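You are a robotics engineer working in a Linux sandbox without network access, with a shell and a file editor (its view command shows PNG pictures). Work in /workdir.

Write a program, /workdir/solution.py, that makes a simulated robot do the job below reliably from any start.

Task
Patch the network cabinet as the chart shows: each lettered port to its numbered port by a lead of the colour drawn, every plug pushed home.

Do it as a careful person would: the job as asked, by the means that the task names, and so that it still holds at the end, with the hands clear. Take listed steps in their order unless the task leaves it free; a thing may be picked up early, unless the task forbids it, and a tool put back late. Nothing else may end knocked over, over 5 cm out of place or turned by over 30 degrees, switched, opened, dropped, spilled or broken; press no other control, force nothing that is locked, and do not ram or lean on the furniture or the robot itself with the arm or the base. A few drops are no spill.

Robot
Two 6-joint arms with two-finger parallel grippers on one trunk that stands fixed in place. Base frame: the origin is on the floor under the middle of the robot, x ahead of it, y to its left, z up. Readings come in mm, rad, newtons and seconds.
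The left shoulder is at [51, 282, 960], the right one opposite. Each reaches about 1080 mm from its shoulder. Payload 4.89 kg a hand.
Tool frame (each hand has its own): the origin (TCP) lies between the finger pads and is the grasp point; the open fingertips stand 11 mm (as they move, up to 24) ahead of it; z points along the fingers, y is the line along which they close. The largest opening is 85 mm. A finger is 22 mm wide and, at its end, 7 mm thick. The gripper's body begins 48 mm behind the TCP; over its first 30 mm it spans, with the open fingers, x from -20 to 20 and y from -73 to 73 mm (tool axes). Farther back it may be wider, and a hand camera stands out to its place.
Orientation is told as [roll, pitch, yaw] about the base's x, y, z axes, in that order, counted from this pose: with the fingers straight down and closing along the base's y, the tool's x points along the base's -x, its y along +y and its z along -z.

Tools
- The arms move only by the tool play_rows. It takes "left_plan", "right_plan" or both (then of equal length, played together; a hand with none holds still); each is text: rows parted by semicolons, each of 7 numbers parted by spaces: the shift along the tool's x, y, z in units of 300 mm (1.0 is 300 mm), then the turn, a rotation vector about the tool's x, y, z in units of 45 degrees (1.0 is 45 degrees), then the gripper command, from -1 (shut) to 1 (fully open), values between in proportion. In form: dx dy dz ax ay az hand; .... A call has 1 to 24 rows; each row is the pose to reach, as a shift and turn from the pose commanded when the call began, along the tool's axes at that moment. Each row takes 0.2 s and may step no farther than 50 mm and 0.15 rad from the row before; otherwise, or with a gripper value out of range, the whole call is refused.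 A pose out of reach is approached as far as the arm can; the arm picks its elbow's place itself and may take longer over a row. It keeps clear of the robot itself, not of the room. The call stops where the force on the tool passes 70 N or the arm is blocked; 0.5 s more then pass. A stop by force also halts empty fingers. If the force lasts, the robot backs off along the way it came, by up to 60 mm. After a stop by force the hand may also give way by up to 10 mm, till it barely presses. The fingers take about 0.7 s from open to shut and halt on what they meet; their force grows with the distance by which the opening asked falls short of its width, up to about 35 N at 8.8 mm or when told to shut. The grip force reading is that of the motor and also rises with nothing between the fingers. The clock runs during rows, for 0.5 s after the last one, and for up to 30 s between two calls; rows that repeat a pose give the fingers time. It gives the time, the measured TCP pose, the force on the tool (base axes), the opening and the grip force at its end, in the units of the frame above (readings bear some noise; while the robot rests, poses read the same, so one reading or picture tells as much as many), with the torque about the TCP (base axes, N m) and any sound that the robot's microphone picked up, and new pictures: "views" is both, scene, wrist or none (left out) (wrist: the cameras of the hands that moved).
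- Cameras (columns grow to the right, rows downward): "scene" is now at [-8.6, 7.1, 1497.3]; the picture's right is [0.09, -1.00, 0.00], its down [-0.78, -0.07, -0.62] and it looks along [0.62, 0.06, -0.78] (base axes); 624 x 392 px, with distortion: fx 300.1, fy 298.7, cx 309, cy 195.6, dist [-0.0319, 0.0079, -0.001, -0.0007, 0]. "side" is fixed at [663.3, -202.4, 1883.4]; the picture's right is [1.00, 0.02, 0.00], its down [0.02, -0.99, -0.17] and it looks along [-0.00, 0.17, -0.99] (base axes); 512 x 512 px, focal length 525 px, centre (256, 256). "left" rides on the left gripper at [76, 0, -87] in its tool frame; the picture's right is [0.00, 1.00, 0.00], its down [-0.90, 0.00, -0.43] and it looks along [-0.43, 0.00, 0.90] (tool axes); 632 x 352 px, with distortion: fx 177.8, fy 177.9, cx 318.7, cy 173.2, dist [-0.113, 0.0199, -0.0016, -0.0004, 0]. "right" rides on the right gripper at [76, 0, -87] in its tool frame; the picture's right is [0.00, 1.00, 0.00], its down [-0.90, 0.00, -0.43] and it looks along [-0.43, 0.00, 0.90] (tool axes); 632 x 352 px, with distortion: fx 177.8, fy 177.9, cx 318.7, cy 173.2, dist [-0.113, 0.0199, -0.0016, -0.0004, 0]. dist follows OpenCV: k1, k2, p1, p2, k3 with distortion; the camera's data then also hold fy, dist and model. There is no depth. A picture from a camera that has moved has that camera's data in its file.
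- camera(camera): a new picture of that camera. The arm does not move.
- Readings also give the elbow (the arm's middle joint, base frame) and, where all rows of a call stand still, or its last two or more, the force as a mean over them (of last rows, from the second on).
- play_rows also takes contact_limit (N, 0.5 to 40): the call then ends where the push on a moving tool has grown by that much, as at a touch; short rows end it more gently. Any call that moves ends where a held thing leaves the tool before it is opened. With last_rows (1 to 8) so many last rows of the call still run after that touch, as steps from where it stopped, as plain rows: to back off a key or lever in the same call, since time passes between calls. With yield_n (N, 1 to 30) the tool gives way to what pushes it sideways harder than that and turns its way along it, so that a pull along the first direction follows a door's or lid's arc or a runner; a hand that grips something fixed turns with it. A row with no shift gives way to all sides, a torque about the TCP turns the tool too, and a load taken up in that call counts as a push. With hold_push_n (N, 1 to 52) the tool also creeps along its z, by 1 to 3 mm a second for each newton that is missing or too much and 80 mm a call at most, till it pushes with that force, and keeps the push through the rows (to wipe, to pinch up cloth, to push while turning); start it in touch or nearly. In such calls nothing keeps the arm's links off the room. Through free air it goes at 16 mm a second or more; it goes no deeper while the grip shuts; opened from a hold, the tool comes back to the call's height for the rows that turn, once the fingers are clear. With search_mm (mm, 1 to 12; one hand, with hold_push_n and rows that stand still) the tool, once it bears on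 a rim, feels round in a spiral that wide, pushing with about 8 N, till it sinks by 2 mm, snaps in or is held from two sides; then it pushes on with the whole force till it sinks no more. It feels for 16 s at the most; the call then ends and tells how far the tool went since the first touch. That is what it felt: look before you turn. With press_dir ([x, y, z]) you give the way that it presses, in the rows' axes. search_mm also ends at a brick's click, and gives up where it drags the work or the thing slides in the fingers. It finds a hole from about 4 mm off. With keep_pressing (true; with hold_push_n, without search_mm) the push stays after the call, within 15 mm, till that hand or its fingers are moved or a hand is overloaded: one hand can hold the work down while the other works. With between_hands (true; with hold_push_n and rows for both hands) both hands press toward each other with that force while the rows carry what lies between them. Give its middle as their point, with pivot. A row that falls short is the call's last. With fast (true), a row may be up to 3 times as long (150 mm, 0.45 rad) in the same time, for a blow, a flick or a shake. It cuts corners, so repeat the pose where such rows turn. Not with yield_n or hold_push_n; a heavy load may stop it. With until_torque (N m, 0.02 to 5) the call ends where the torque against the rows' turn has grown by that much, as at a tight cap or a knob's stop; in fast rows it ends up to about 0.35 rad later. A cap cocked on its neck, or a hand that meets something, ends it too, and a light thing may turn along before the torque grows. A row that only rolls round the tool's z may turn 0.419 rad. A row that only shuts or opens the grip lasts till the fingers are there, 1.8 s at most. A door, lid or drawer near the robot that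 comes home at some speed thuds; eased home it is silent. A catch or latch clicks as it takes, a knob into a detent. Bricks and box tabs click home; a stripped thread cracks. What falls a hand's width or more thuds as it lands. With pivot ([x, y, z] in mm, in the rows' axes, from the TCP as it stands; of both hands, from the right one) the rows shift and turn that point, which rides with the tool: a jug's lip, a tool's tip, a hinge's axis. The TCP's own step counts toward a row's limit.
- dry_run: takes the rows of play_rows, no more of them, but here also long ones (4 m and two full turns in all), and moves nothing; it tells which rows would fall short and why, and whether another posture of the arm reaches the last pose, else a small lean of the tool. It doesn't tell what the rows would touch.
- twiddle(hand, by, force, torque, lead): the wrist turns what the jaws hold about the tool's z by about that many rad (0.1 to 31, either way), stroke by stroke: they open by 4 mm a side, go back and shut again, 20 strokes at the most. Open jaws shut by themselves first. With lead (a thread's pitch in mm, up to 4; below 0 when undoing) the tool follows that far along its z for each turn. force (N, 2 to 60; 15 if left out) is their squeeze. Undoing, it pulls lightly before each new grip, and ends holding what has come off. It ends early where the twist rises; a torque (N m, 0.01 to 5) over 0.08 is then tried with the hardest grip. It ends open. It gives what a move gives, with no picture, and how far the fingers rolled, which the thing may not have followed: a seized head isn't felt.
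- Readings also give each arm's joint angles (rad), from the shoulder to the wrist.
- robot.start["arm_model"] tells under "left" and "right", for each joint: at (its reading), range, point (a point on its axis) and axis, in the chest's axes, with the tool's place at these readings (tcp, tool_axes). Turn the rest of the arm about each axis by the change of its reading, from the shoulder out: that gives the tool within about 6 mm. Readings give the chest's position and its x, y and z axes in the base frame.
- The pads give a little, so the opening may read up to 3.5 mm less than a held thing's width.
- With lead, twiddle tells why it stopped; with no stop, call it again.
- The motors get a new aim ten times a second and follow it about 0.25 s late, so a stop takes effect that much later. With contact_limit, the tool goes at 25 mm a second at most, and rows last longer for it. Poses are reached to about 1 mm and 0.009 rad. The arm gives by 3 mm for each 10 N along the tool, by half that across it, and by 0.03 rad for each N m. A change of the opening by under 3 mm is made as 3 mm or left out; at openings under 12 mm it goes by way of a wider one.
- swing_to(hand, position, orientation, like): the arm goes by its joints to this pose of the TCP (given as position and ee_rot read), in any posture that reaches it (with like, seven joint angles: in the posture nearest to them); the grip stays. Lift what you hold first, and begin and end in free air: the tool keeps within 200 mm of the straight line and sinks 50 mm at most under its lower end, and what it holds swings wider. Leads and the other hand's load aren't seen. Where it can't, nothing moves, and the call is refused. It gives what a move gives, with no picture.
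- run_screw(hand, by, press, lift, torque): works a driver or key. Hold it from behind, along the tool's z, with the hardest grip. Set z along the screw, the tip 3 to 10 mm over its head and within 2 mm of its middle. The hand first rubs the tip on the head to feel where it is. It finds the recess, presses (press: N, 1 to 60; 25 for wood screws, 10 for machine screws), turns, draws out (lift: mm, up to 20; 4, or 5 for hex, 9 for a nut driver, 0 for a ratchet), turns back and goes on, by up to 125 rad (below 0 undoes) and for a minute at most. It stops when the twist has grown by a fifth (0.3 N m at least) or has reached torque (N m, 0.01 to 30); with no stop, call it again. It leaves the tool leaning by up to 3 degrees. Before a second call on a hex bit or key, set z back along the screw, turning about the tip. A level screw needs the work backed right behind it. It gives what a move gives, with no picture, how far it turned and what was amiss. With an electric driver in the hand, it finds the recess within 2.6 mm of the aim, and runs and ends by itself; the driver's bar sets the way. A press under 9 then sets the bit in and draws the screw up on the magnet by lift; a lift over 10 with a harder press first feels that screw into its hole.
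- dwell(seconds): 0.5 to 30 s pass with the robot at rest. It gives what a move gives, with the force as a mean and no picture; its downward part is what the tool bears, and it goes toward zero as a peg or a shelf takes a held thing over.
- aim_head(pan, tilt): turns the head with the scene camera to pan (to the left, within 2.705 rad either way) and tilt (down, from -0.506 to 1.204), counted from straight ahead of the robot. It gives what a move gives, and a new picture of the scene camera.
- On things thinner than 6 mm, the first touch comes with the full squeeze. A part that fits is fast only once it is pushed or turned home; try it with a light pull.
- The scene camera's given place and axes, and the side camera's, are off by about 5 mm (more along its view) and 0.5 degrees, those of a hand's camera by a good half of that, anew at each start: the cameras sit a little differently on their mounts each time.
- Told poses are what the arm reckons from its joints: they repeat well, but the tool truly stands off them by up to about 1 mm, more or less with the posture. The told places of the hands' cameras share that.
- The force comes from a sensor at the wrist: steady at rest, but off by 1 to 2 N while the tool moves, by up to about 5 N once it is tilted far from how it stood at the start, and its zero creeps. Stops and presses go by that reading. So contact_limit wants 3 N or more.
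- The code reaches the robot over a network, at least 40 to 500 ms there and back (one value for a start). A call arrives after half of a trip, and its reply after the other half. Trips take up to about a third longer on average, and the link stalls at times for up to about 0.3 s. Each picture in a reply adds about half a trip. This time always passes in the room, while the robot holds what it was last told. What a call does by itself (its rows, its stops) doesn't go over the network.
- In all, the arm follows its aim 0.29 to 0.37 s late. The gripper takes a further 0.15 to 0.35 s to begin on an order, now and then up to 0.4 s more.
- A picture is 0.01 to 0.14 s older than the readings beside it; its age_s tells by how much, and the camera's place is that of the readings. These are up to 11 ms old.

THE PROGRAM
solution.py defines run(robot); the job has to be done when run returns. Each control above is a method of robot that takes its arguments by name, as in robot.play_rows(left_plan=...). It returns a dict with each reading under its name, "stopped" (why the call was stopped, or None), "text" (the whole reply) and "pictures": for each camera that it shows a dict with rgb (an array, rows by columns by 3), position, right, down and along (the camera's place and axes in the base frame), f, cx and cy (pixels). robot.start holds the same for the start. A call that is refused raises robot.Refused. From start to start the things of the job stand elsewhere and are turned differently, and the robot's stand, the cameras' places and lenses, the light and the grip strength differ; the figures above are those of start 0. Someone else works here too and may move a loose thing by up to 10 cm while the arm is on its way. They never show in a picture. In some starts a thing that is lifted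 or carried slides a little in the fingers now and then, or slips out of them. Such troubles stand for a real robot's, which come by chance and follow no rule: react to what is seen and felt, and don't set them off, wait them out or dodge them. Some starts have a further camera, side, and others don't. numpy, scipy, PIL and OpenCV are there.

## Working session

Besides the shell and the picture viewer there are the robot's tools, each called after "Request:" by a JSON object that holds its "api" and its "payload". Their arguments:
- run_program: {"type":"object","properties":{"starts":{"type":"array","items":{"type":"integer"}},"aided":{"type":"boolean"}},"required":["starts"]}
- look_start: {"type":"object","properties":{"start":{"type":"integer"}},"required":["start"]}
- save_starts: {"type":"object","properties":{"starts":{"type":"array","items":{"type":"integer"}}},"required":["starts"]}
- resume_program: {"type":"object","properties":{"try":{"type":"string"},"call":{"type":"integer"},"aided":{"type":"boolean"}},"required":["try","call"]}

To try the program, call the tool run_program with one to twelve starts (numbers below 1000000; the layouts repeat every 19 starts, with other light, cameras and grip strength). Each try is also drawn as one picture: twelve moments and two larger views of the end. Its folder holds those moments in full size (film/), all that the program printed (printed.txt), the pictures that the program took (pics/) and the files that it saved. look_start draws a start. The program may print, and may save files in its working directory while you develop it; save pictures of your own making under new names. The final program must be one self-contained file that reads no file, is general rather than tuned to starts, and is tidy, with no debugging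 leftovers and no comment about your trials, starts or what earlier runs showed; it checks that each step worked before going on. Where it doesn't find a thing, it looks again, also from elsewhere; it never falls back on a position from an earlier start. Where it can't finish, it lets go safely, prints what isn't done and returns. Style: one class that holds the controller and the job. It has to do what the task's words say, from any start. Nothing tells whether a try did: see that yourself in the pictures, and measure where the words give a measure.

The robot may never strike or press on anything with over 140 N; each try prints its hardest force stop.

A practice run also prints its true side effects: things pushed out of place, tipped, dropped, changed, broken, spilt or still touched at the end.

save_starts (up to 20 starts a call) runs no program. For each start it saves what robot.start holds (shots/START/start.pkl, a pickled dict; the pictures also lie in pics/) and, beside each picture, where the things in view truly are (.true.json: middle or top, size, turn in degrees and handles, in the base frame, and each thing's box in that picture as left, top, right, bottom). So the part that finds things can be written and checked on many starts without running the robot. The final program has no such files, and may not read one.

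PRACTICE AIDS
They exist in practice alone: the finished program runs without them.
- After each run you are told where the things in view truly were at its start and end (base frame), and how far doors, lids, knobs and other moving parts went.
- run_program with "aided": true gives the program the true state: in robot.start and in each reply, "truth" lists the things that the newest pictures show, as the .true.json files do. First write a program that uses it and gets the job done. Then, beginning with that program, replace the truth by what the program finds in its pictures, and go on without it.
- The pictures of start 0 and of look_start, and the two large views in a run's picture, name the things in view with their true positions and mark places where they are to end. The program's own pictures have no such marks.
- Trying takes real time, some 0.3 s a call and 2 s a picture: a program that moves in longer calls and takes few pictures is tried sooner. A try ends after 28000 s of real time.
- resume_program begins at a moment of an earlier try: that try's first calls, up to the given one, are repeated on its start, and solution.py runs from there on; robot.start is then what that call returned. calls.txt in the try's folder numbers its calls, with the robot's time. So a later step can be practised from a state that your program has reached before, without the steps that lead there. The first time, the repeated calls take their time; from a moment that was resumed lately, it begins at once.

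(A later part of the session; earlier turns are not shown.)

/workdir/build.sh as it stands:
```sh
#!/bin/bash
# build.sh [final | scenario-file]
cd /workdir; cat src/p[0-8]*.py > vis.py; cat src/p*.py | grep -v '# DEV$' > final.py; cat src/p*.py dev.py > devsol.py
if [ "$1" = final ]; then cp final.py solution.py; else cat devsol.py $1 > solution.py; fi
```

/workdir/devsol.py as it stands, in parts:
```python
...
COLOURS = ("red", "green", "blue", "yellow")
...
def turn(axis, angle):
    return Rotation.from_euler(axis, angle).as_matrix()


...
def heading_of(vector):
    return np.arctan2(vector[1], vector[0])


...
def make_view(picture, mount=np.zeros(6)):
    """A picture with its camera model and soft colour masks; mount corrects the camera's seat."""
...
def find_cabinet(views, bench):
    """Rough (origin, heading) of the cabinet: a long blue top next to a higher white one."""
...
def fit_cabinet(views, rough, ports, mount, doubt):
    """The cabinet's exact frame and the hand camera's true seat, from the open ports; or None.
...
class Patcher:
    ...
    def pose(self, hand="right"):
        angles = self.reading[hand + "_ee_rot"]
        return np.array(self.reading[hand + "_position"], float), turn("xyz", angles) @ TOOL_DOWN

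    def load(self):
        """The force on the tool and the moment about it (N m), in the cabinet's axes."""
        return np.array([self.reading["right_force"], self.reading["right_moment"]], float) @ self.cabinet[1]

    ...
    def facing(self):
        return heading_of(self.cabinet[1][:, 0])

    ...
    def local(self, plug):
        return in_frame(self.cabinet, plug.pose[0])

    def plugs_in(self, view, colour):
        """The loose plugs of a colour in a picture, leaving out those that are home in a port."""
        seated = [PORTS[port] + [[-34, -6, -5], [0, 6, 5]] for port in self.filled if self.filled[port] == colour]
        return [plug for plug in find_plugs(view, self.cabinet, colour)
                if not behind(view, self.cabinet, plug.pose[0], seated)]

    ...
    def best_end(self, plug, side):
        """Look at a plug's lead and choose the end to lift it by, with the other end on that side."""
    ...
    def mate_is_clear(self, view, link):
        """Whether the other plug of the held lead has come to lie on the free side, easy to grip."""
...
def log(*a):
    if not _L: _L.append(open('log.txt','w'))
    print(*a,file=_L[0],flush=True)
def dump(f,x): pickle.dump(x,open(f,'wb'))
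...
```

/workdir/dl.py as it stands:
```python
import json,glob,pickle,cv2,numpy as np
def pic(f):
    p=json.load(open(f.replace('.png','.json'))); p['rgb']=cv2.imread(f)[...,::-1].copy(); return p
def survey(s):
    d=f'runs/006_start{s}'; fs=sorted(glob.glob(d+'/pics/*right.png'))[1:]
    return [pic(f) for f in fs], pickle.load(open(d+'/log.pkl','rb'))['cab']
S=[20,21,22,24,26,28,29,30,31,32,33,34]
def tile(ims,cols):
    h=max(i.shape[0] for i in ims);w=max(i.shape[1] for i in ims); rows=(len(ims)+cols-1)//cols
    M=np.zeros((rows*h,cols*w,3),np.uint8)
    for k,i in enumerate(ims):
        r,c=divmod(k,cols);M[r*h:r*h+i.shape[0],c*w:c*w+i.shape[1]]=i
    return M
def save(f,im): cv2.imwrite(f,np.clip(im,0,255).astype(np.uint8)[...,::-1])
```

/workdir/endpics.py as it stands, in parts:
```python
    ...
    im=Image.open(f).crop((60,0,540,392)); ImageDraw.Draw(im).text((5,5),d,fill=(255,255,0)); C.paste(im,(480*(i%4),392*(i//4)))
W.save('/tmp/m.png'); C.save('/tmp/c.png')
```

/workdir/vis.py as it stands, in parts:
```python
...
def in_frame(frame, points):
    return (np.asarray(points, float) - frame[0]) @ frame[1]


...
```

```bash
cd /workdir && sed -n 1,32p runs/022_start130/log.txt | cut -c1-260; grep -n "# DEV" src/p9_job.py | cut -c1-230
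```

```text
chart #1 0.6 0.75 True True [ 629.3  289.9 1640.4] [-0.014, -0.061, 0.0, 1.098, 2.436, 1.555, -0.002]
  pic #1 [-65.   0. 111.]
  pic #2 [-74. -17. 101.]
  pic #3 [-58.  -0.  96.]
  pic #4 [-74.  17. 100.]
cabinet (array([ -0.4 , -10.77,  -4.  ]), 0.021, array([-0.32,  3.35,  1.09]))
  pic #5 [-70. 243. 213.]
  pic #6 [119. 236. 213.]
  pic #7 [-66.  -0. 213.]
  pic #8 [ -67. -204.  212.]
  pic #9 [ 106. -154.  207.]
  pic #10 [199. -67. 207.]
  pic #11 [178.  75. 214.]
  pic #12 [ 28. 347. 213.]
  pic #13 [-169.  135.  213.]
survey 9 [4 4 4 4] [(0, -29, 233), (0, 6, 216), (0, 154, -206), (0, 199, -203), (1, -85, -159), (1, -42, -174), (1, 73, 216), (1, 108, 250), (2, -186, 180), (2, -143, 188), (2, -107, 71), (2, -70, 92), (3, -122, -299), (3, -78, -297), (3, 22, -245), (3, 67, -2
plan [(1, -1), (2, -1), (3, -1), (4, -1), (5, -1), (0, 1), (6, -1), (7, -1)]
LOWER 1 blue -1 58.5
  pic #14 [-62. -75. 183.]
  pic #15 [-61.  26. 184.]
  track 14 of 16 plugs 0 [0.11 0.25]
  zone []
  pic #16 [-79. 131. 213.]
  cand [-142.  189.] 1.0 side 1.0 (True, 0.0, 0.11) False
  cand [-70.  93.] 1.0 side -1.0 (True, 0.0, 0.03) True
  cand [-108.   72.] 0.99 side 1.0 (True, 0.0, 0.01) True
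  pic #17 [-142.   56.  111.]
  pic #18 [-75. 100.  86.]
  fit [-69.3  93.5   5.3] [-0.   -1.02] roll 0.04
  grip 14.0 along -4 skew 0.0 [-4.   0.  21.3] 0.15 True short 0.2 crowd 0.0
  pic #19 [-54.  75.  55.]
  inhand [0.38 0.02] tilt -0.003 0.32
54:        if self.reading.get("heard") and not self.heard("snap"): log('  heard', self.reading["heard"])  # DEV
57:            log('  !! stop', str(self.reading["stopped"]).split('): ')[-1][:48], 'at', self.cabinet and in_frame(self.cabinet, measured[0]).round(), 'off', (measured[0] - asked[0]).round(), self.reading["t"])  # DEV
77:        _v = self.robot.camera(camera="right"); log('  pic', picname(), in_frame(self.cabinet, self.pose()[0]).round()); return make_view(_v["pictures"]["right"], self.mount)  # DEV
96:            log('  hooked', (np.subtract(self.reading["right_force"], rest) @ self.cabinet[1]).round(1))  # DEV
132:            log('chart', picname('scene'), pan, tilt, chart is not None, readings[0] is not None, self.pose("left")[0], self.reading["left_joint angles"])  # DEV
161:        log('cabinet', fit and (in_frame(self.cabinet, fit[0][0]), round(heading_of(fit[0][1][:, 0]) - self.facing(), 3), fit[1][:3]))  # DEV
164:            dump('cab.pkl', fit)  # DEV
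194:        log('  track', agreeing, 'of', len(ports), 'plugs', plugs, slide[:2])  # DEV
223:        log('survey', count + 1, np.bincount([p.colour for p in self.loose], minlength=4), sorted((p.colour, *self.local(p)[:2].round().astype(int).tolist()) for p in self.loose))  # DEV
263:            log('  cand', self.local(end)[:2].round(), round(end.score, 2), 'side', end.side, grip and (grip.direct, round(grip.cost, 2), round(crowding([view], end.pose, grip), 2)), end is nearest or end is nearest.mate)  # D
280:            if abs(beside) > 20 and np.sign(beside) != end.side: log('  crossed', round(beside), round(max(arrivals)))  # DEV
293:        log('  mates', [(self.local(p)[:2].round().tolist(), round(heading_of(self.cabinet[1].T @ p.pose[1][:, 0]), 2), round(p.score, 2), round(max(a, -99), 1), round(c)) for p, a, c in zip(plugs, arrivals, costs) if c < 70])
312:            if plug.score > .6 and abs(y - PORTS[link.lower, 1]) > 12: log('  landed', round(x), round(beside), round(heading_of(self.cabinet[1].T @ plug.pose[1][:, 0]), 2), round(plug.score, 2), grip and round(crowding([view]
350:            log('  not there')  # DEV
354:        log('  fit', self.local(close).round(1), Rotation.from_matrix(self.cabinet[1].T @ close.pose[1]).as_euler('xyz')[1:], 'roll', round(close.roll, 2))  # DEV
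386:        log('  grip', width, 'along', grip.along, 'skew', grip.skew, self.held[0].round(1), round(nose[2], 2), grip.direct, 'short', round(short, 1), 'crowd', round(crowding(views, close.pose, grip), 2))  # DEV
408:        log('  inhand', np.array([ahead, aside]), 'tilt', round(tilt, 3), round(misfit, 2))  # DEV
440:            log('  pinched')  # DEV
453:            log('  snag')  # DEV
475:        log('  tip', len(poses), self.tips)  # DEV
493:        log('  stage', plug.side, in_frame(self.cabinet, site[0])[:2].round(), round(wrap(heading_of(site[1][:, 0]) - self.facing()), 1))  # DEV
499:                    log('  mate', round(x), round(y))  # DEV
573:            log('  zone', [(p.colour, *self.local(p)[:2].round().tolist()) for p in blocking])  # DEV
579:            log('PARK', COLOURS[plug.colour], in_frame(self.cabinet, site[0]).round(), self.reading["t"])  # DEV
603:        _l = []; _h = self.held[1]  # DEV
609:            _l.append(f'{tip[0]:.0f}:{-force[0]:.0f}')  # DEV
617:        log('  push', ' '.join(_l), tip.round(1), force.round(), Rotation.from_matrix(_h.T @ self.held[1]).as_rotvec()[1:], self.heard("snap"))  # DEV
632:                log('  search', self.holding() and self.tip_offset(port).round(1), self.reading.get("heard"))  # DEV
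721:                if self.reading['t'] > 3300: raise RuntimeError('dev time')  # DEV
722:                log('LOWER', link.lower, COLOURS[link.colour], link.side, self.reading["t"])  # DEV
726:                log('UPPER', link.upper, self.reading["t"])  # DEV
733:        log('check', [sum(self.shows_plug(v, p) for v in views) for p in sorted(self.filled)], [list(g) for g in gaping])  # DEV
747:        self.robot.aim_head(pan=0.0, tilt=0.85)  # DEV
754:        log('plan', [(l.lower, l.side) for l in self.links])  # DEV
772:        print(len(self.filled), self.reading["t"])  # DEV
```

```bash
cd /workdir && cat > t35.py <<'E'
import glob,re,numpy as np
rows=[]
for f in sorted(glob.glob('runs/0[12][0-9]_*/log.txt')):
    run=f.split('/')[1]
    if run[:3] not in('013','019','020','022'): continue
    L=open(f).read().split('\n'); filled=[]; port=None; mode=None; cands=[]
    for i,l in enumerate(L):
        if l.startswith(('LOWER','UPPER')): mode=l[:5]; port=int(l.split()[1])
        if l.startswith('  pic') and i+1<len(L) and L[i+1].startswith('  cand'): cands=[]
        if l.startswith('  cand'): cands.append(l[7:])
        if (l.startswith('  push') and l.endswith('True')) or (l.startswith('  search') and 'snap' in l): filled.append(port)
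        if l.startswith('  fit') and mode=='LOWER' and filled:
            x,y,z=map(float,re.search(r'\[(.*?)\]',l).group(1).split())
            d=min(abs(y-(3.5-p%8)*30) for p in filled)
            ev=[]
            for m in L[i+1:i+40]:
                if m.startswith(('  fit','UPPER','  inhand','  stage')): break
                for k in('hooked','snag','!! stop','cabinet'):
                    if k in m: ev.append(k)
            if d<110 and -190<x<60: rows.append((round(d),run,round(x),round(y),ev,cands))
for r in sorted(rows): print(*r[:5], ' | '.join(c for c in r[5] if c.endswith('True')) if r[0]<75 else '')
E
python3 t35.py | sed 's/  */ /g' | cut -c1-220
```

```text
10 019_start94 -144 95 [] [-184. 112.] 0.97 side 1.0 (True, 0.0, 0.0) True | [-145. 95.] 0.97 side -1.0 (True, 0.0, 0.0) True
11 022_start132 -144 94 [] [-183. 113.] 1.0 side 1.0 (True, 0.0, 0.0) True | [-144. 96.] 1.0 side -1.0 (True, 0.0, 0.01) True
12 013_start57 -135 -57 [] [-134. -58.] 0.93 side -1.0 (True, 0.0, 0.05) True
12 020_start111 -147 117 [] [-149. 119.] 0.84 side 1.0 (True, 0.0, 0.0) True
38 019_start83 -136 143 [] [-136. 144.] 1.0 side -1.0 (True, 0.0, 0.01) True | [-181. 141.] 0.98 side 1.0 (True, 0.0, 0.02) True
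39 020_start102 -136 144 [] [-179. 142.] 0.98 side 1.0 (True, 0.0, 0.0) True | [-136. 143.] 0.99 side -1.0 (True, 0.0, 0.01) True
44 019_start91 -173 60 [] [-173. 60.] 0.98 side 1.0 (True, 0.0, 0.0) True | [-130. 70.] 0.87 side -1.0 (True, 0.0, 0.0) True
44 022_start129 -174 59 [] [-150. -262.] 0.93 side -1.0 (True, 0.0, 0.02) True | [-107. -267.] 0.92 side 1.0 (True, 0.0, 0.01) True | [-173. 57.] 0.99 side 1.0 (True, 0.0, 0.0) True | [-132. 70.] 0.96 side -1.0 (True, 0.
54 019_start76 -103 -160 ['!! stop'] [-129. -146.] 0.49 side 1.0 (True, 0.0, 0.3) True | [-105. -162.] 0.46 side -1.0 (True, 0.0, 0.26) True
54 020_start95 -86 -159 ['!! stop'] [-119. -172.] 0.93 side -1.0 (True, 0.0, 0.0) True | [ -85. -162.] 0.71 side 1.0 (True, 0.03, 0.0) True
54 022_start133 -86 -159 [] [-129. -165.] 1.0 side -1.0 (True, 0.0, 0.0) True | [ -87. -161.] 0.79 side 1.0 (True, 0.03, 0.01) True
55 020_start114 -86 -160 [] [-120. -172.] 0.98 side -1.0 (True, 0.0, 0.0) True | [ -86. -161.] 0.78 side 1.0 (True, 0.0, 0.0) True
58 019_start76 -102 -163 [] [-129. -145.] 0.6 side 1.0 (True, 0.0, 0.13) True | [-103. -165.] 0.42 side -1.0 (True, 0.0, 0.29) True
64 019_start77 -100 -79 [] [-144. -83.] 0.95 side -1.0 (False, 0.85, 0.0) True | [-100. -77.] 0.77 side 1.0 (True, 0.0, 0.01) True
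71 020_start114 -109 26 [] [-108. 25.] 0.97 side 1.0 (True, 0.0, 0.0) True | [-107. 97.] 1.0 side -1.0 (True, 0.0, 0.0) True
71 020_start96 -86 -176 [] [-128. -163.] 0.94 side -1.0 (True, 0.0, 0.0) True | [ -87. -178.] 0.97 side 1.0 (True, 0.05, 0.01) True
71 022_start115 -87 -176 [] [-128. -162.] 0.98 side -1.0 (True, 0.0, 0.0) True | [ -87. -175.] 0.99 side 1.0 (True, 0.03, 0.02) True
71 022_start123 -81 -86 [] [ -85. -119.] 0.69 side 1.0 (True, 0.0, 0.0) True | [-86. -88.] 0.53 side -1.0 (True, 0.0, 0.04) True
71 022_start133 -109 26 [] [-110. 26.] 0.96 side 1.0 (True, 0.0, 0.0) True | [-108. 100.] 1.0 side -1.0 (True, 0.0, 0.01) True
72 019_start76 -105 -177 [] [-103. -178.] 0.85 side -1.0 (True, 0.0, 0.0) True | [-117. -252.] 0.79 side 1.0 (True, 0.03, 0.0) True
72 020_start107 -129 148 [] [-173. 141.] 1.0 side 1.0 (True, 0.0, 0.0) True | [-129. 147.] 0.98 side -1.0 (True, 0.0, 0.0) True
73 020_start95 -95 88 [] [-95. 87.] 0.9 side 1.0 (True, 0.0, 0.09) True | [-86. 171.] 0.96 side -1.0 (True, 0.0, 0.14) True
73 022_start123 -80 -28 [] [-77. -28.] 0.99 side -1.0 (True, 0.0, 0.01) True | [ -66. -103.] 0.99 side 1.0 (True, 0.0, 0.0) True
77 013_start57 -109 152 [] 
78 022_start133 -78 93 [] 
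79 019_start76 -109 154 [] 
80 013_start62 53 186 ['!! stop'] 
81 013_start62 53 186 ['!! stop'] 
82 013_start62 53 187 [] 
82 020_start112 -84 187 ['!! stop'] 
83 022_start123 -45 -38 ['!! stop'] 
87 019_start84 -190 -102 [] 
88 022_start132 -36 -163 [] 
89 019_start81 59 194 ['!! stop'] 
90 022_start123 -45 -45 [] 
91 013_start62 -48 -166 ['!! stop', 'snag', '!! stop'] 
91 020_start108 -39 166 [] 
92 020_start112 30 197 ['!! stop'] 
93 022_start123 -79 -48 [] 
94 019_start83 -67 199 [] 
95 019_start84 -61 200 [] 
96 019_start79 -5 200 ['!! stop'] 
96 020_start102 -67 201 [] 
98 013_start59 -1 203 [] 
98 019_start76 -64 -53 [] 
98 022_start115 -22 -203 [] 
98 022_start117 -124 -53 [] 
99 020_start97 -1 204 [] 
101 022_start122 -152 -116 [] 
102 022_start132 -15 208 [] 
103 019_start89 -61 208 [] 
103 019_start94 -16 208 [] 
103 022_start133 1 208 [] 
105 020_start114 44 210 [] 
107 022_start117 -79 -62 [] 
108 019_start76 35 213 [] 
108 020_start96 -2 -212 [] 
109 013_start65 -66 214 [] 
109 013_start73 6 214 [] 
109 019_start77 -63 214 [] 
110 019_start94 -62 -185 [] 
```

```bash
cd /workdir && grep -H "left the tool\|has left\|heard" runs/0*/log.txt | cut -c1-200 | head -40; echo; grep -H "^cabinet" runs/0[12]*/log.txt | awk -F: '{c[$1]++; if (c[$1]>1) print}' | cut -c1-120 | head -30; for d in runs/029_* runs/030_*; do echo -n "$(basename $d):$(tail -1 $d/calls.txt | cut -d' ' -f2) "; done
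```

```text
runs/007_start22/log.txt:down t 25.0 stop None heard None w 25.9 F [-0.43 -0.12  0.5 ] tcp [ 62.78 223.71  26.24]
runs/007_start22/log.txt:shut t 26.3 stop None heard None w 14.0 F [-0.38  0.17  1.  ] tcp [ 62.68 223.73  26.14]
runs/007_start22/log.txt:pre t 38.3 stop None heard None w 14.0 F [-0.02 -0.1  -0.3 ] tcp [-38.06  15.45  54.84]
runs/007_start22/log.txt:in t 40.5 stop stopped in row 4 (right hand): the force on the tool changed by as much as was asked; the commanded pose now lies on the row's line, as far along as the tool go
runs/007_start22/log.txt:push15 t 42.2 stop None heard None w 14.0 F [-9.41 -0.3   1.7 ] tcp [-20.35  14.42  55.04]
runs/007_start22/log.txt:push20 t 44.0 stop None heard snap w 14.0 F [-20.57  -0.17   2.3 ] tcp [-17.82  14.36  55.24]
runs/007_start22/log.txt:open t 46.1 stop None heard None w 24.1 F [-0.69  0.13  0.5 ] tcp [-17.82  14.36  55.24]
runs/007_start22/log.txt:up t 47.5 stop None heard None w 24.1 F [-0.5  0.6 -0.4] tcp [-12.96  14.78 155.34]
runs/007_start22/log.txt:down t 55.8 stop None heard None w 25.9 F [-0.03  0.92  0.6 ] tcp [-42.21 -93.1   26.54]
runs/007_start22/log.txt:shut t 57.1 stop None heard None w 14.0 F [0.19 0.47 0.6 ] tcp [-42.18 -92.9   26.34]
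runs/007_start22/log.txt:pre t 60.5 stop None heard None w 14.0 F [-0.18  0.13  0.3 ] tcp [ 26.44 -15.26 110.34]
runs/007_start22/log.txt:in t 62.6 stop stopped in row 4 (right hand): the force on the tool changed by as much as was asked; the commanded pose now lies on the row's line, as far along as the tool go
runs/007_start22/log.txt:push15 t 64.3 stop None heard None w 14.0 F [-13.53  -0.56   1.4 ] tcp [ 42.67 -15.51 110.64]
runs/007_start22/log.txt:push20 t 66.0 stop None heard snap w 14.0 F [-11.95   0.27   0.2 ] tcp [ 47.4  -15.77 110.64]
runs/007_start22/log.txt:open t 68.0 stop None heard None w 24.1 F [-0.07  0.72  0.4 ] tcp [ 47.81 -15.74 110.64]
runs/007_start22/log.txt:up t 69.3 stop None heard None w 24.1 F [-0.01  0.51  0.  ] tcp [ 51.45 -15.3  210.74]
runs/007_start22/log.txt:down t 82.0 stop None heard None w 25.9 F [-0.3   0.05  0.7 ] tcp [147.56 223.03  26.34]
runs/007_start22/log.txt:shut t 83.6 stop None heard None w 14.0 F [-0.18  0.13  1.1 ] tcp [147.56 223.03  26.24]
runs/007_start22/log.txt:pre t 96.0 stop None heard None w 14.0 F [ 0.04  0.2  -0.2 ] tcp [-38.85 -15.32  55.04]
runs/007_start22/log.txt:in t 98.0 stop stopped in row 4 (right hand): the force on the tool changed by as much as was asked; the commanded pose now lies on the row's line, as far along as the tool go
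runs/007_start22/log.txt:push15 t 99.7 stop None heard None w 14.0 F [-11.77   0.14   1.1 ] tcp [-23.25 -16.16  55.74]
runs/007_start22/log.txt:push20 t 101.4 stop None heard snap w 14.0 F [-16.07   1.64   1.9 ] tcp [-18.47 -15.62  55.34]
runs/007_start22/log.txt:open t 103.2 stop None heard None w 23.8 F [0.6 0.5 0.7] tcp [-18.84 -15.96  55.84]
runs/007_start22/log.txt:up t 104.5 stop None heard None w 24.1 F [ 0.13  0.69 -0.1 ] tcp [-13.05 -14.89 155.24]
runs/007_start22/log.txt:down t 113.9 stop None heard None w 26.3 F [0.45 0.22 0.9 ] tcp [-112.21 -208.01   26.14]
runs/007_start22/log.txt:shut t 115.2 stop None heard None w 14.0 F [0.43 0.12 0.8 ] tcp [-112.13 -208.13   25.94]
runs/007_start22/log.txt:pre t 119.8 stop None heard None w 14.0 F [0.05 0.3  0.6 ] tcp [ 32.23  15.6  109.54]
runs/007_start22/log.txt:in t 121.6 stop stopped in row 4 (right hand): the force on the tool changed by as much as was asked; the commanded pose now lies on the row's line, as far along as the tool g
runs/007_start22/log.txt:search t 125.7 stop stopped in row 2 (right hand): it sank and bears again, or is held from two sides; the commanded pose is now the measured one heard None w 14.0 F [-0.92 -0
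runs/007_start22/log.txt:push15 t 127.4 stop None heard None w 14.0 F [-14.04   2.69   5.1 ] tcp [ 50.87  14.1  112.54]
runs/007_start22/log.txt:push20 t 129.2 stop None heard None w 14.0 F [-19.84   2.13   5.7 ] tcp [ 51.36  14.01 112.54]
runs/007_start22/log.txt:push25 t 130.9 stop None heard None w 14.0 F [-24.92   3.27   6.3 ] tcp [ 51.54  13.87 112.84]
runs/007_start22/log.txt:push30 t 132.6 stop None heard None w 14.0 F [-29.74   6.91   8.  ] tcp [ 52.95  13.81 112.54]
runs/007_start22/log.txt:push35 t 134.3 stop None heard None w 14.0 F [-30.39   5.6   10.8 ] tcp [ 56.62  13.85 115.04]
runs/007_start22/log.txt:open t 137.1 stop None heard None w 23.8 F [0.16 2.51 1.2 ] tcp [ 52.85  14.34 112.24]
runs/007_start22/log.txt:up t 138.4 stop None heard None w 24.1 F [-0.11  0.53  1.  ] tcp [ 63.83  15.47 209.94]
runs/007_start22/log.txt:down t 149.9 stop None heard None w 25.9 F [ 0.47 -0.19  0.7 ] tcp [-113.07  139.71   25.94]
runs/007_start22/log.txt:shut t 151.3 stop None heard None w 14.0 F [ 0.24 -0.35  0.8 ] tcp [-112.97  139.69   25.84]
runs/007_start22/log.txt:pre t 162.9 stop None heard None w 14.0 F [-0.14  1.45  0.  ] tcp [-37.86  45.2   54.04]
runs/007_start22/log.txt:in t 164.6 stop stopped in row 4 (right hand): the force on the tool changed by as much as was asked; the commanded pose now lies on the row's line, as far along as the tool g

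runs/010_start23/log.txt:cabinet (array([ 0.99,  6.42, -0.31]), 0.012, array([-1.06,  1.02, -6.95]))
runs/010_start25/log.txt:cabinet (array([ 1.55, -0.27,  0.02]), -0.003, array([3.27, 3.27, 3.4 ]))
runs/010_start27/log.txt:cabinet (array([-44.5 , -48.06,   0.03]), 0.287, array([ 0.24, -0.58,  2.88]))
runs/010_start27/log.txt:cabinet None
runs/010_start27/log.txt:cabinet (array([-23.71, -27.23,  -0.18]), 0.157, array([ 0.2, -0.6,  3. ]))
runs/010_start27/log.txt:cabinet (array([-19.7 , -25.49,   0.09]), 0.153, array([ 0.16, -0.54,  2.91]))
runs/010_start34/log.txt:cabinet (array([-8.75,  9.38, -0.06]), -0.063, array([ 1.45,  1.06, -1.81]))
runs/013_start63/log.txt:cabinet (array([ 2.28, -2.05, -0.17]), 0.011, array([0.24, 3.85, 1.02]))
runs/013_start72/log.txt:cabinet (array([-1.77,  1.76, -0.12]), -0.011, array([-1.17, -0.31, -0.63]))
runs/014_start72/log.txt:cabinet (array([-26.48,  30.72,  -0.16]), -0.203, array([-1.15, -0.49, -0.22]))
runs/015_start15/log.txt:cabinet (array([-0.26,  0.19, -0.03]), -0.002, array([-3.58, -0.14,  2.07]))
runs/015_start34/log.txt:cabinet (array([-0.71,  0.51, -0.14]), -0.006, array([ 0.78,  1.33, -1.96]))
runs/015_start53/log.txt:cabinet (array([ 0.  ,  0.38, -0.03]), -0.001, array([-2.15, -0.2 , -3.02]))
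runs/015_start72/log.txt:cabinet (array([-1.03,  0.76, -0.04]), -0.006, array([-0.89, -0.18, -0.72]))
runs/018_start59/log.txt:cabinet (array([-21.58,   5.84,  -0.02]), -0.051, array([-0.96,  1.35, -1.7 ]))
runs/018_start71/log.txt:cabinet (array([ 4.53,  3.94, -0.22]), -0.028, array([ 0.75,  1.92, -1.47]))
runs/019_start76/log.txt:cabinet (array([ 0.82, -0.43, -0.25]), 0.002, array([-0.84,  1.44, -3.91]))
runs/019_start76/log.txt:cabinet None
runs/019_start76/log.txt:cabinet None
runs/019_start76/log.txt:cabinet None
runs/019_start76/log.txt:cabinet None
runs/019_start76/log.txt:cabinet None
runs/019_start76/log.txt:cabinet None
runs/019_start76/log.txt:cabinet None
runs/019_start76/log.txt:cabinet None
runs/019_start76/log.txt:cabinet None
runs/019_start76/log.txt:cabinet None
runs/019_start76/log.txt:cabinet None
runs/019_start76/log.txt:cabinet None
runs/019_start79/log.txt:cabinet (array([ 0.55, -0.04, -0.19]), -0.002, array([-0.07, -1.41, -0.47]))
029_start190004:1575.2 029_start19017:1537.2 029_start1902:1282.1 029_start2038:1417.1 029_start38000:1558.3 029_start3806:1516.8 029_start57009:1583.4 029_start5707:1364.5 029_start76015:1570.3 029_start7612:1482.0 029_start95016:1551.4 029_start9513:1504.2 030_start11411:1430.3 030_start13314:1317.0 030_start15218:1485.5 030_start24705:2083.5 030_start285013:2913.1 030_start2851:1764.3 030_start34206:1830.1 030_start47509:1531.2 030_start4753:1699.5 030_start66516:1817.9 030_start6658:1669.5 030_start8560:1319.6 
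```

View /workdir/runs/030_start285013/film.png

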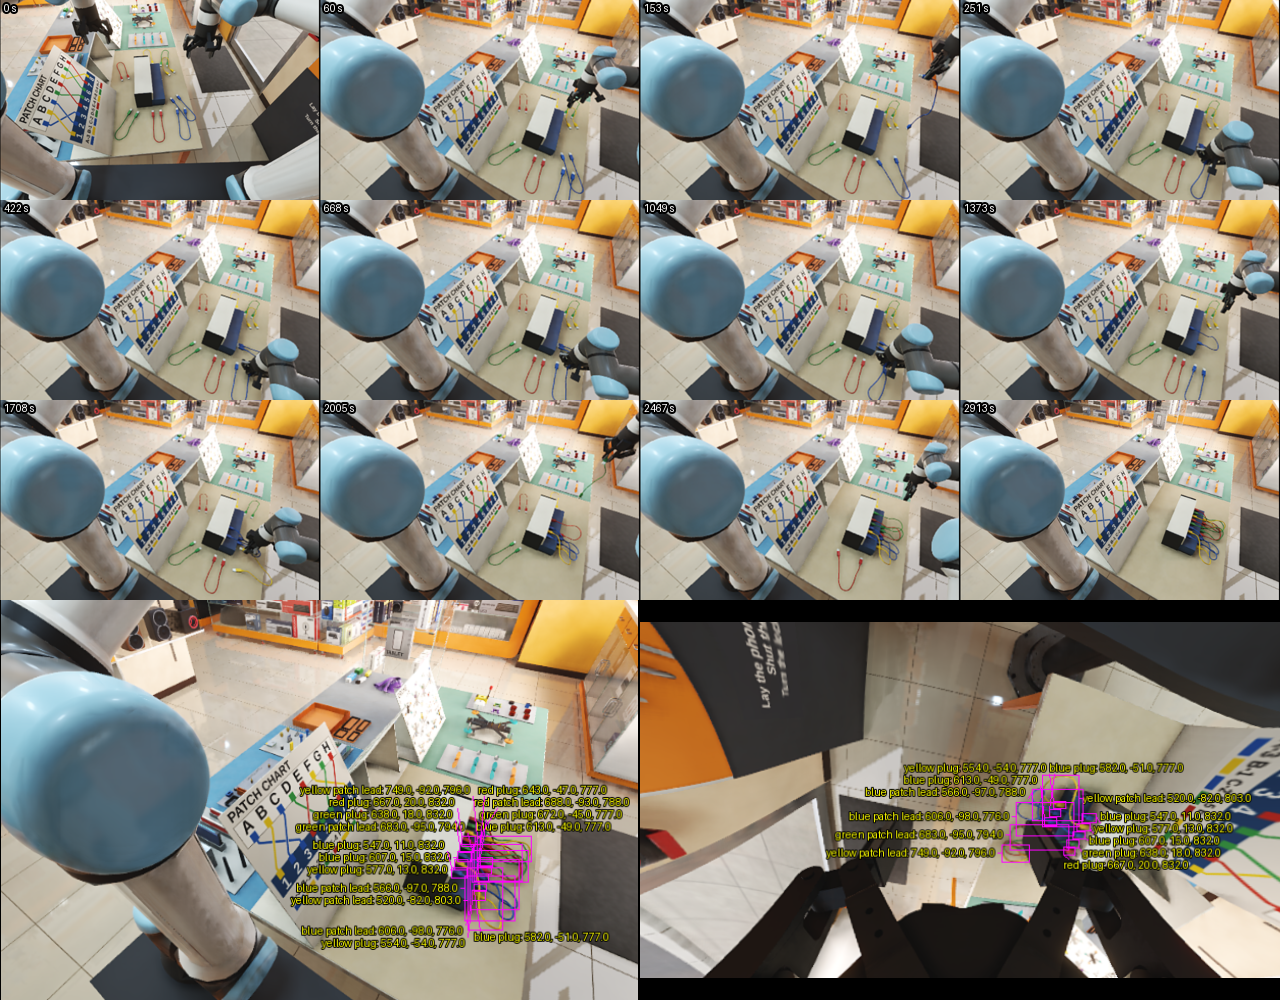

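```bash
cd /workdir && grep -n camera runs/030_start285013/calls.txt | head -80 | awk '{printf "%d:%s@%d ", NR, $1, $2}' | sed 's/:[0-9]*:/:/g' | fold -w 200; cat > pc2.py <<'E'
# pc2.py cols scale run:n,n -> /tmp/m.png, middle part of right pictures
import sys,glob,cv2,numpy as np
from dl import tile
ims=[]
for a in sys.argv[3:]:
    r,ns=a.split(':'); d=glob.glob('runs/'+r.replace('_','_start'))[0]; L=sorted(glob.glob(d+'/pics/*right.png'),key=lambda f:int(f.split('/')[-1].split('_')[0]))
    for n in ns.split(','):
        s=float(sys.argv[2]); im=cv2.resize(cv2.imread(L[int(n)])[:260,138:498],None,fx=s,fy=s,interpolation=cv2.INTER_AREA if s<1 else cv2.INTER_CUBIC)
        cv2.putText(im,n,(3,16),0,0.55,(0,0,0),3); cv2.putText(im,n,(3,16),0,0.55,(0,255,255),1); ims.append(im)
cv2.imwrite('/tmp/m.png',tile(ims,int(sys.argv[1])))
E
python3 pc2.py 7 0.75 030_285013:$(seq -s, 12 67)
```

```text
1:4@11 2:6@14 3:8@16 4:10@19 5:12@24 6:14@28 7:16@34 8:18@38 9:20@42 10:23@53 11:26@62 12:28@66 13:30@70 14:32@76 15:34@81 16:43@131 17:48@171 18:55@190 19:57@193 20:59@198 21:61@203 22:63@208 23:70@2
51 24:77@273 25:79@276 26:81@280 27:83@287 28:85@292 29:92@334 30:99@356 31:101@359 32:103@363 33:105@370 34:107@375 35:114@417 36:121@439 37:123@442 38:125@446 39:127@453 40:129@458 41:136@501 42:143
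@523 43:145@526 44:147@530 45:149@538 46:151@543 47:158@585 48:165@607 49:167@610 50:169@614 51:171@621 52:173@625 53:180@668 54:187@690 55:189@693 56:191@697 57:193@703 58:195@708 59:202@751 60:209@7
73 61:211@776 62:213@780 63:215@787 64:217@792 65:224@835 66:231@856 67:233@859 68:235@863 69:237@870 70:239@875 71:248@926 72:253@967 73:260@987 74:262@990 75:264@994 76:266@1000 77:268@1005 78:275@1
049 79:282@1071 80:284@1074 
```

View /tmp/m.png

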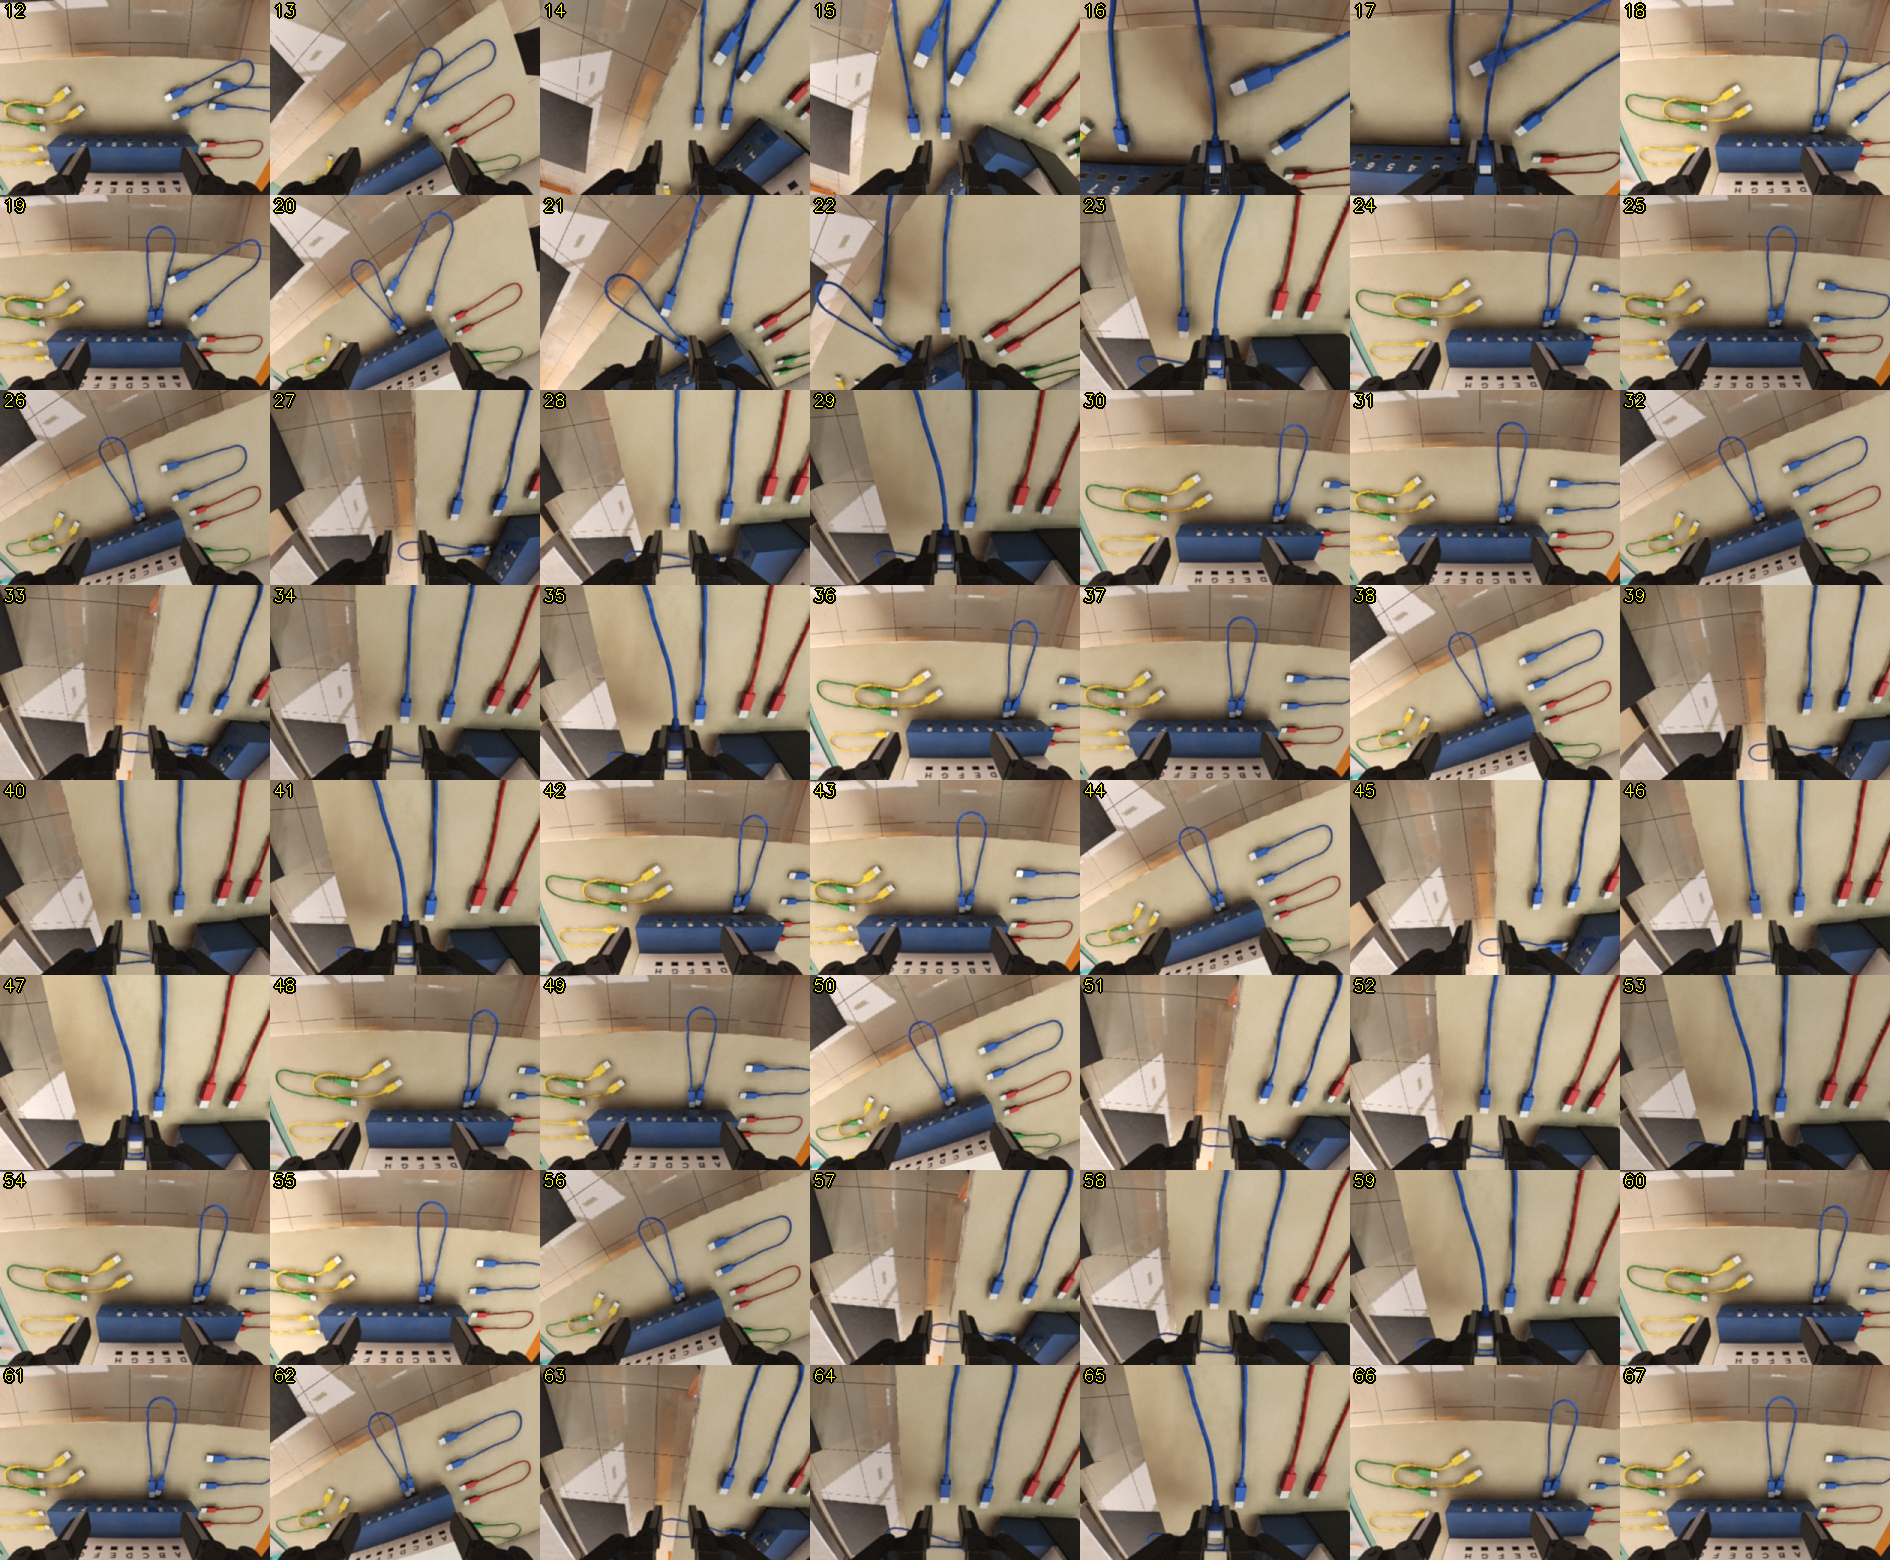

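```bash
cd /workdir && cat > rp.py <<'E'
# offline replay helpers: job(run_start) -> (Patcher with cabinet, list of views)
import glob,pickle,os,numpy as np,importlib
import devsol as S
from devsol import *
from dl import pic
S.log=print
def job(r,first=1):
    d='runs/'+r.replace('_','_start'); L=sorted(glob.glob(d+'/pics/*right.png'),key=lambda f:int(f.split('/')[-1].split('_')[0]))
    start={h+k:[500,0,1000] if k=='_position' else [0,0,0] for h in('left','right') for k in('_position','_ee_rot')}; start['t']=0
    j=Patcher(SimpleNamespace(start=start))
    c=f'/tmp/cab_{r}.pkl'
    if not os.path.exists(c):
        o,h=find_cabinet([make_view(pic(d+f'/pics/000_{n}.png')) for n in('scene','right','left')],745.)
        pickle.dump(fit_cabinet([make_view(pic(f)) for f in L[1:5]],(o,turn('z',h)),list(range(16)),np.zeros(6),4.),open(c,'wb'))
    j.cabinet,j.mount=pickle.load(open(c,'rb'))
    return j,lambda n: make_view(pic(L[n]),j.mount)
def desc(j,p): return (COLOURS[p.colour],*j.local(p)[:2].round().tolist(),round(heading_of(j.cabinet[1].T@p.pose[1][:,0]),2),round(float(p.score),2))
E
./build.sh final; cat > t36.py <<'E'
from rp import *
j,V=job('030_285013'); print(j.cabinet[0],j.facing())
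link=SimpleNamespace(lower=1,upper=10,colour=2,side=-1,landings=1)
print(j.mate_is_clear(V(16),link))
for n in (13,20,26,32,38,44,68,75):
    v=V(n); ps=j.plugs_in(v,2); print(n,[desc(j,p) for p in ps])
    j.look_at=lambda *a,**k:v
    p=max(ps,key=lambda p:j.local(p)[1]); j.loose=[]
    e=j.best_end(p,-1); print('   ->',desc(j,e))
E
python3 t36.py; cmp solution.py final_v9.py
```

```text
[656.01 -35.13 742.  ] 1.651319276808833
  landed -114 -41 -1.13 1.0 False
  landed -41 -93 -0.78 1.0 False
  landed -48 113 -0.26 1.0 0.22
False
13 [('blue', -108.0, 209.0, -1.65, 0.96), ('blue', -64.0, 207.0, -1.65, 0.9), ('blue', -50.0, 128.0, -1.13, 0.9), ('blue', -90.0, 109.0, -1.13, 0.83)]
  crossed -44 -2
  cand [-108.  209.] 0.96 side 1.0 (True, 0.0, 0.12) True
  cand [-64. 207.] 0.9 side -1.0 (True, 0.0, 0.04) True
  cand [-50. 128.] 0.9 side -1.0 (True, 0.0, 0.03) False
  cand [-90. 109.] 0.83 side 1.0 (True, 0.0, 0.01) False
   -> ('blue', -64.0, 207.0, -1.65, 0.9)
20 [('blue', -114.0, 115.0, -1.13, 0.95), ('blue', -40.0, 167.0, -0.78, 0.96), ('blue', -30.0, 68.0, -0.43, 0.81)]
  cand [-114.  115.] 0.95 side 1.0 (True, 0.0, 0.0) True
  cand [-40. 167.] 0.96 side -1.0 (True, 0.0, 0.01) True
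  cand [-30.  68.] 0.81 side 1.0 (True, 0.0, 0.68) False
   -> ('blue', -40.0, 167.0, -0.78, 0.96)
26 [('blue', -93.0, 177.0, -1.65, 0.95), ('blue', -24.0, 179.0, -1.65, 0.99), ('blue', -32.0, 61.0, 0.09, 0.82)]
  cand [-93. 177.] 0.95 side 1.0 (True, 0.0, 0.0) True
  cand [-24. 179.] 0.99 side -1.0 (True, 0.0, 0.07) True
  cand [-32.  61.] 0.82 side 1.0 (True, 0.0, 0.49) False
   -> ('blue', -24.0, 179.0, -1.65, 0.99)
32 [('blue', -92.0, 179.0, -1.48, 0.97), ('blue', -33.0, 184.0, -1.65, 0.9), ('blue', -29.0, 63.0, 0.09, 0.82)]
  cand [-92. 179.] 0.97 side 1.0 (True, 0.0, 0.01) True
  cand [-33. 184.] 0.9 side -1.0 (True, 0.0, 0.03) True
  cand [-29.  63.] 0.82 side 1.0 (True, 0.0, 0.55) False
   -> ('blue', -33.0, 184.0, -1.65, 0.9)
38 [('blue', -92.0, 196.0, -1.65, 0.96), ('blue', -32.0, 197.0, -1.48, 0.92), ('blue', -31.0, 62.0, 0.09, 0.83)]
  cand [-92. 196.] 0.96 side 1.0 (True, 0.0, 0.01) True
  cand [-32. 197.] 0.92 side -1.0 (True, 0.0, 0.03) True
  cand [-31.  62.] 0.83 side 1.0 (True, 0.0, 0.5) False
   -> ('blue', -32.0, 197.0, -1.48, 0.92)
44 [('blue', -92.0, 195.0, -1.65, 0.97), ('blue', -32.0, 195.0, -1.48, 0.94), ('blue', -31.0, 62.0, 0.09, 0.84)]
  cand [-92. 195.] 0.97 side 1.0 (True, 0.0, 0.02) True
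  cand [-32. 195.] 0.94 side -1.0 (True, 0.0, 0.03) True
   -> ('blue', -32.0, 195.0, -1.48, 0.94)
68 [('blue', -93.0, 196.0, -1.48, 0.91), ('blue', -34.0, 77.0, -0.26, 0.82), ('blue', -33.0, 193.0, -1.48, 0.94)]
  cand [-93. 196.] 0.91 side 1.0 (True, 0.0, 0.02) True
  cand [-34.  77.] 0.82 side -1.0 (True, 0.0, 0.43) False
  cand [-33. 193.] 0.94 side -1.0 (True, 0.0, 0.0) True
   -> ('blue', -33.0, 193.0, -1.48, 0.94)
75 [('blue', -34.0, 117.0, -0.08, 0.94), ('blue', -33.0, 81.0, -0.26, 0.93), ('blue', -29.0, 53.0, -0.08, 0.93), ('blue', -54.0, 67.0, -0.08, 0.61)]
  cand [-34. 117.] 0.94 side -1.0 (True, 0.0, 0.0) True
  cand [-33.  81.] 0.93 side -1.0 (True, 0.0, 0.51) False
  cand [-29.  53.] 0.93 side 1.0 (True, 0.0, 0.54) False
  cand [-54.  67.] 0.61 side 1.0 (True, 0.0, 0.27) True
   -> ('blue', -34.0, 117.0, -0.08, 0.94)
```

```bash
cd /workdir; cat > seq.py <<'E'
import sys,json
from rp import *
for r in sys.argv[1:]:
    j,V=job(r); d='runs/'+r.replace('_','_start'); L=sorted(glob.glob(d+'/pics/*right.json'),key=lambda f:int(f.split('/')[-1].split('_')[0]))
    s=''
    for n,f in enumerate(L):
        if n<10: continue
        p=json.load(open(f)); c=in_frame(j.cabinet,p['position']); ry=np.array(p['right'])@j.cabinet[1]
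        k='e'
        if c[2]>280: k='b'
        if abs(c[2]-270)<4 and abs(ry[1])>.97: k='i'
        if c[2]<158: k='s'
        if c[2]<135 and abs(ry[1])>.97 and abs(c[0]+142)<22: k=f'L{round(3.5-c[1]/30)+1}'
        if 172<c[2]<192 and abs(ry[1])>.98 and abs(c[0]+77)<16 and abs(c[1])<110: k=f'U({n}) '
        s+=k
    print(r,s)
E
mv seq.py sq.py; python3 sq.py $(ls -d runs/030_* runs/029_* | sed 's/runs\///; s/start//') 2>&1 | sed 's/iibeeL\([0-9]\)ieeU/[\1]/g'
```

```text
029_190004 biibees[2](26) [3](36) [4](46) iibeesiibeesieeU(62) [1](72) [6](82) iibeeeeibeee[7](104) eibeeL8ieeU(114) eeee
029_19017 b[1](20) [2](30) [3](40) [4](50) [5](60) iibeeL6s[6](77) iibeee[7](93) iibeesieeU(103) eeee
029_1902 b[2](20) [3](30) [4](40) [5](50) [6](60) iibeesieeU(70) iibeee[7](86) [8](96) eeee
029_2038 b[2](20) [3](30) iibees[4](46) [5](56) [6](66) [1](76) iibees[7](92) [8](102) eeee
029_38000 [8](19) iibees[7](35) [6](45) [5](55) iibeesiibeee[4](77) [3](87) [2](97) iibeesieeU(107) eeee
029_3806 biibees[2](26) [3](36) [1](46) [4](56) [5](66) iibeeiibees[6](87) iibeesiibeee[7](109) [8](119) eeee
029_57009 b[2](20) [3](30) [4](40) iibeesieeU(50) iibeeseibeeL5ieeU(66) eibeeL6ieeU(76) eibeeeeibbeeeibeeL7ieeU(98) eibeeL8ieseeeee
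029_5707 [1](19) [2](29) [3](39) [4](49) [5](59) iibee[6](74) [7](84) [8](94) eeee
029_76015 iibeee[5](25) [6](35) [7](45) [8](55) iibeesiibeeiibeee[4](82) [3](92) [2](102) iibeee[1](118) eeee
029_7612 iibees[2](25) [3](35) [1](45) [4](55) [5](65) [6](75) iibees[7](91) [8](101) eeee
029_95016 b[2](20) [3](30) [4](40) iibeeL5ieeeieeU(54) iibeesiibeeL6ieeieeU(73) iibeesieeU(83) iibeee[7](99) [8](109) eeee
029_9513 bb[2](21) iibbeeL3ieeU(32) iibees[1](48) [4](58) [5](68) [6](78) iibbee[7](94) iibeeeeibeeL8ieeU(110) eeee
030_11411 b[2](20) iibees[3](36) [4](46) [5](56) [1](66) [6](76) iibeee[7](92) iibeesieeU(102) eeee
030_13314 b[2](20) [3](30) iibeeL1ieeieeU(43) [4](53) [5](63) [6](73) iibese[7](89) [8](99) eeee
030_15218 b[1](20) iibeeL2ieeeiibeeL3ieeieeU(43) [4](53) [5](63) [6](73) iibeesiibeee[7](95) [8](105) eeee
030_24705 b[2](20) [3](30) iibeeeiibeeiibeesiibeesiibeesiibeesiibees[4](81) iibeeL5s[5](98) [6](108) [1](118) iibbes[7](134) [8](144) eeee
030_285013 biibeeL2siibeesiibeesiibeesiibeesiibeesiibeesiibeesiibeesiibeeL2siibees[2](88) iibbeeL3siibbeeL3ieeU(107) iibees[1](123) [4](133) [5](143) [6](153) iibbeiibbee[7](174) iibeeeeibeeL8ieeU(190) eeee
030_2851 iibees[8](25) [7](35) [6](45) iibees[5](61) iibeee[4](77) [3](87) [2](97) iibeee[1](113) eeee
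030_34206 biibees[2](26) [3](36) iibeeL1s[1](53) iibeeL4ieeieee[5](76) iibeeiibees[6](97) iibeesiibeee[7](119) [8](129) eeee
030_47509 b[2](20) [3](30) [4](40) iibeesieeU(50) [5](60) eibeeL6ieeU(70) eibeeeeibbeeeibeeL7ieeU(92) eibeeL8iesU(102) eeee
030_4753 b[2](20) [3](30) [1](40) iibeeeiibbeeL4ieeU(57) iibeeseibeeL5ieeU(73) eibeeL6seibeeeeibeeL6ieeU(96) eibeeseibeeL7ieeU(112) eibeeL8eeseeeee
030_66516 b[2](20) [3](30) [4](40) iibeeL5ieeeiibeesiibeeiieeeeeeeeeeeebee[4](88) iibeesieeeiibeeeiibeeL5ieee[6](124) eeee
030_6658 [4](19) iibees[5](35) iibees[3](51) [2](61) [1](71) [6](81) iibeee[7](97) eibeesieeU(107) eeee
030_8560 bb[1](21) [2](31) [3](41) [4](51) [5](61) [6](71) iibees[7](87) [8](97) eeee
```

```bash
cd /workdir && python3 pc2.py 7 0.75 030_24705:32,33,35,36,38,39,41,43,44,46,47,49,50,52,53,55,56,58,59,61,62,64,65,67,68,70,71,73,74,76,77,78,80,81,83
```

```text
(no output)
```

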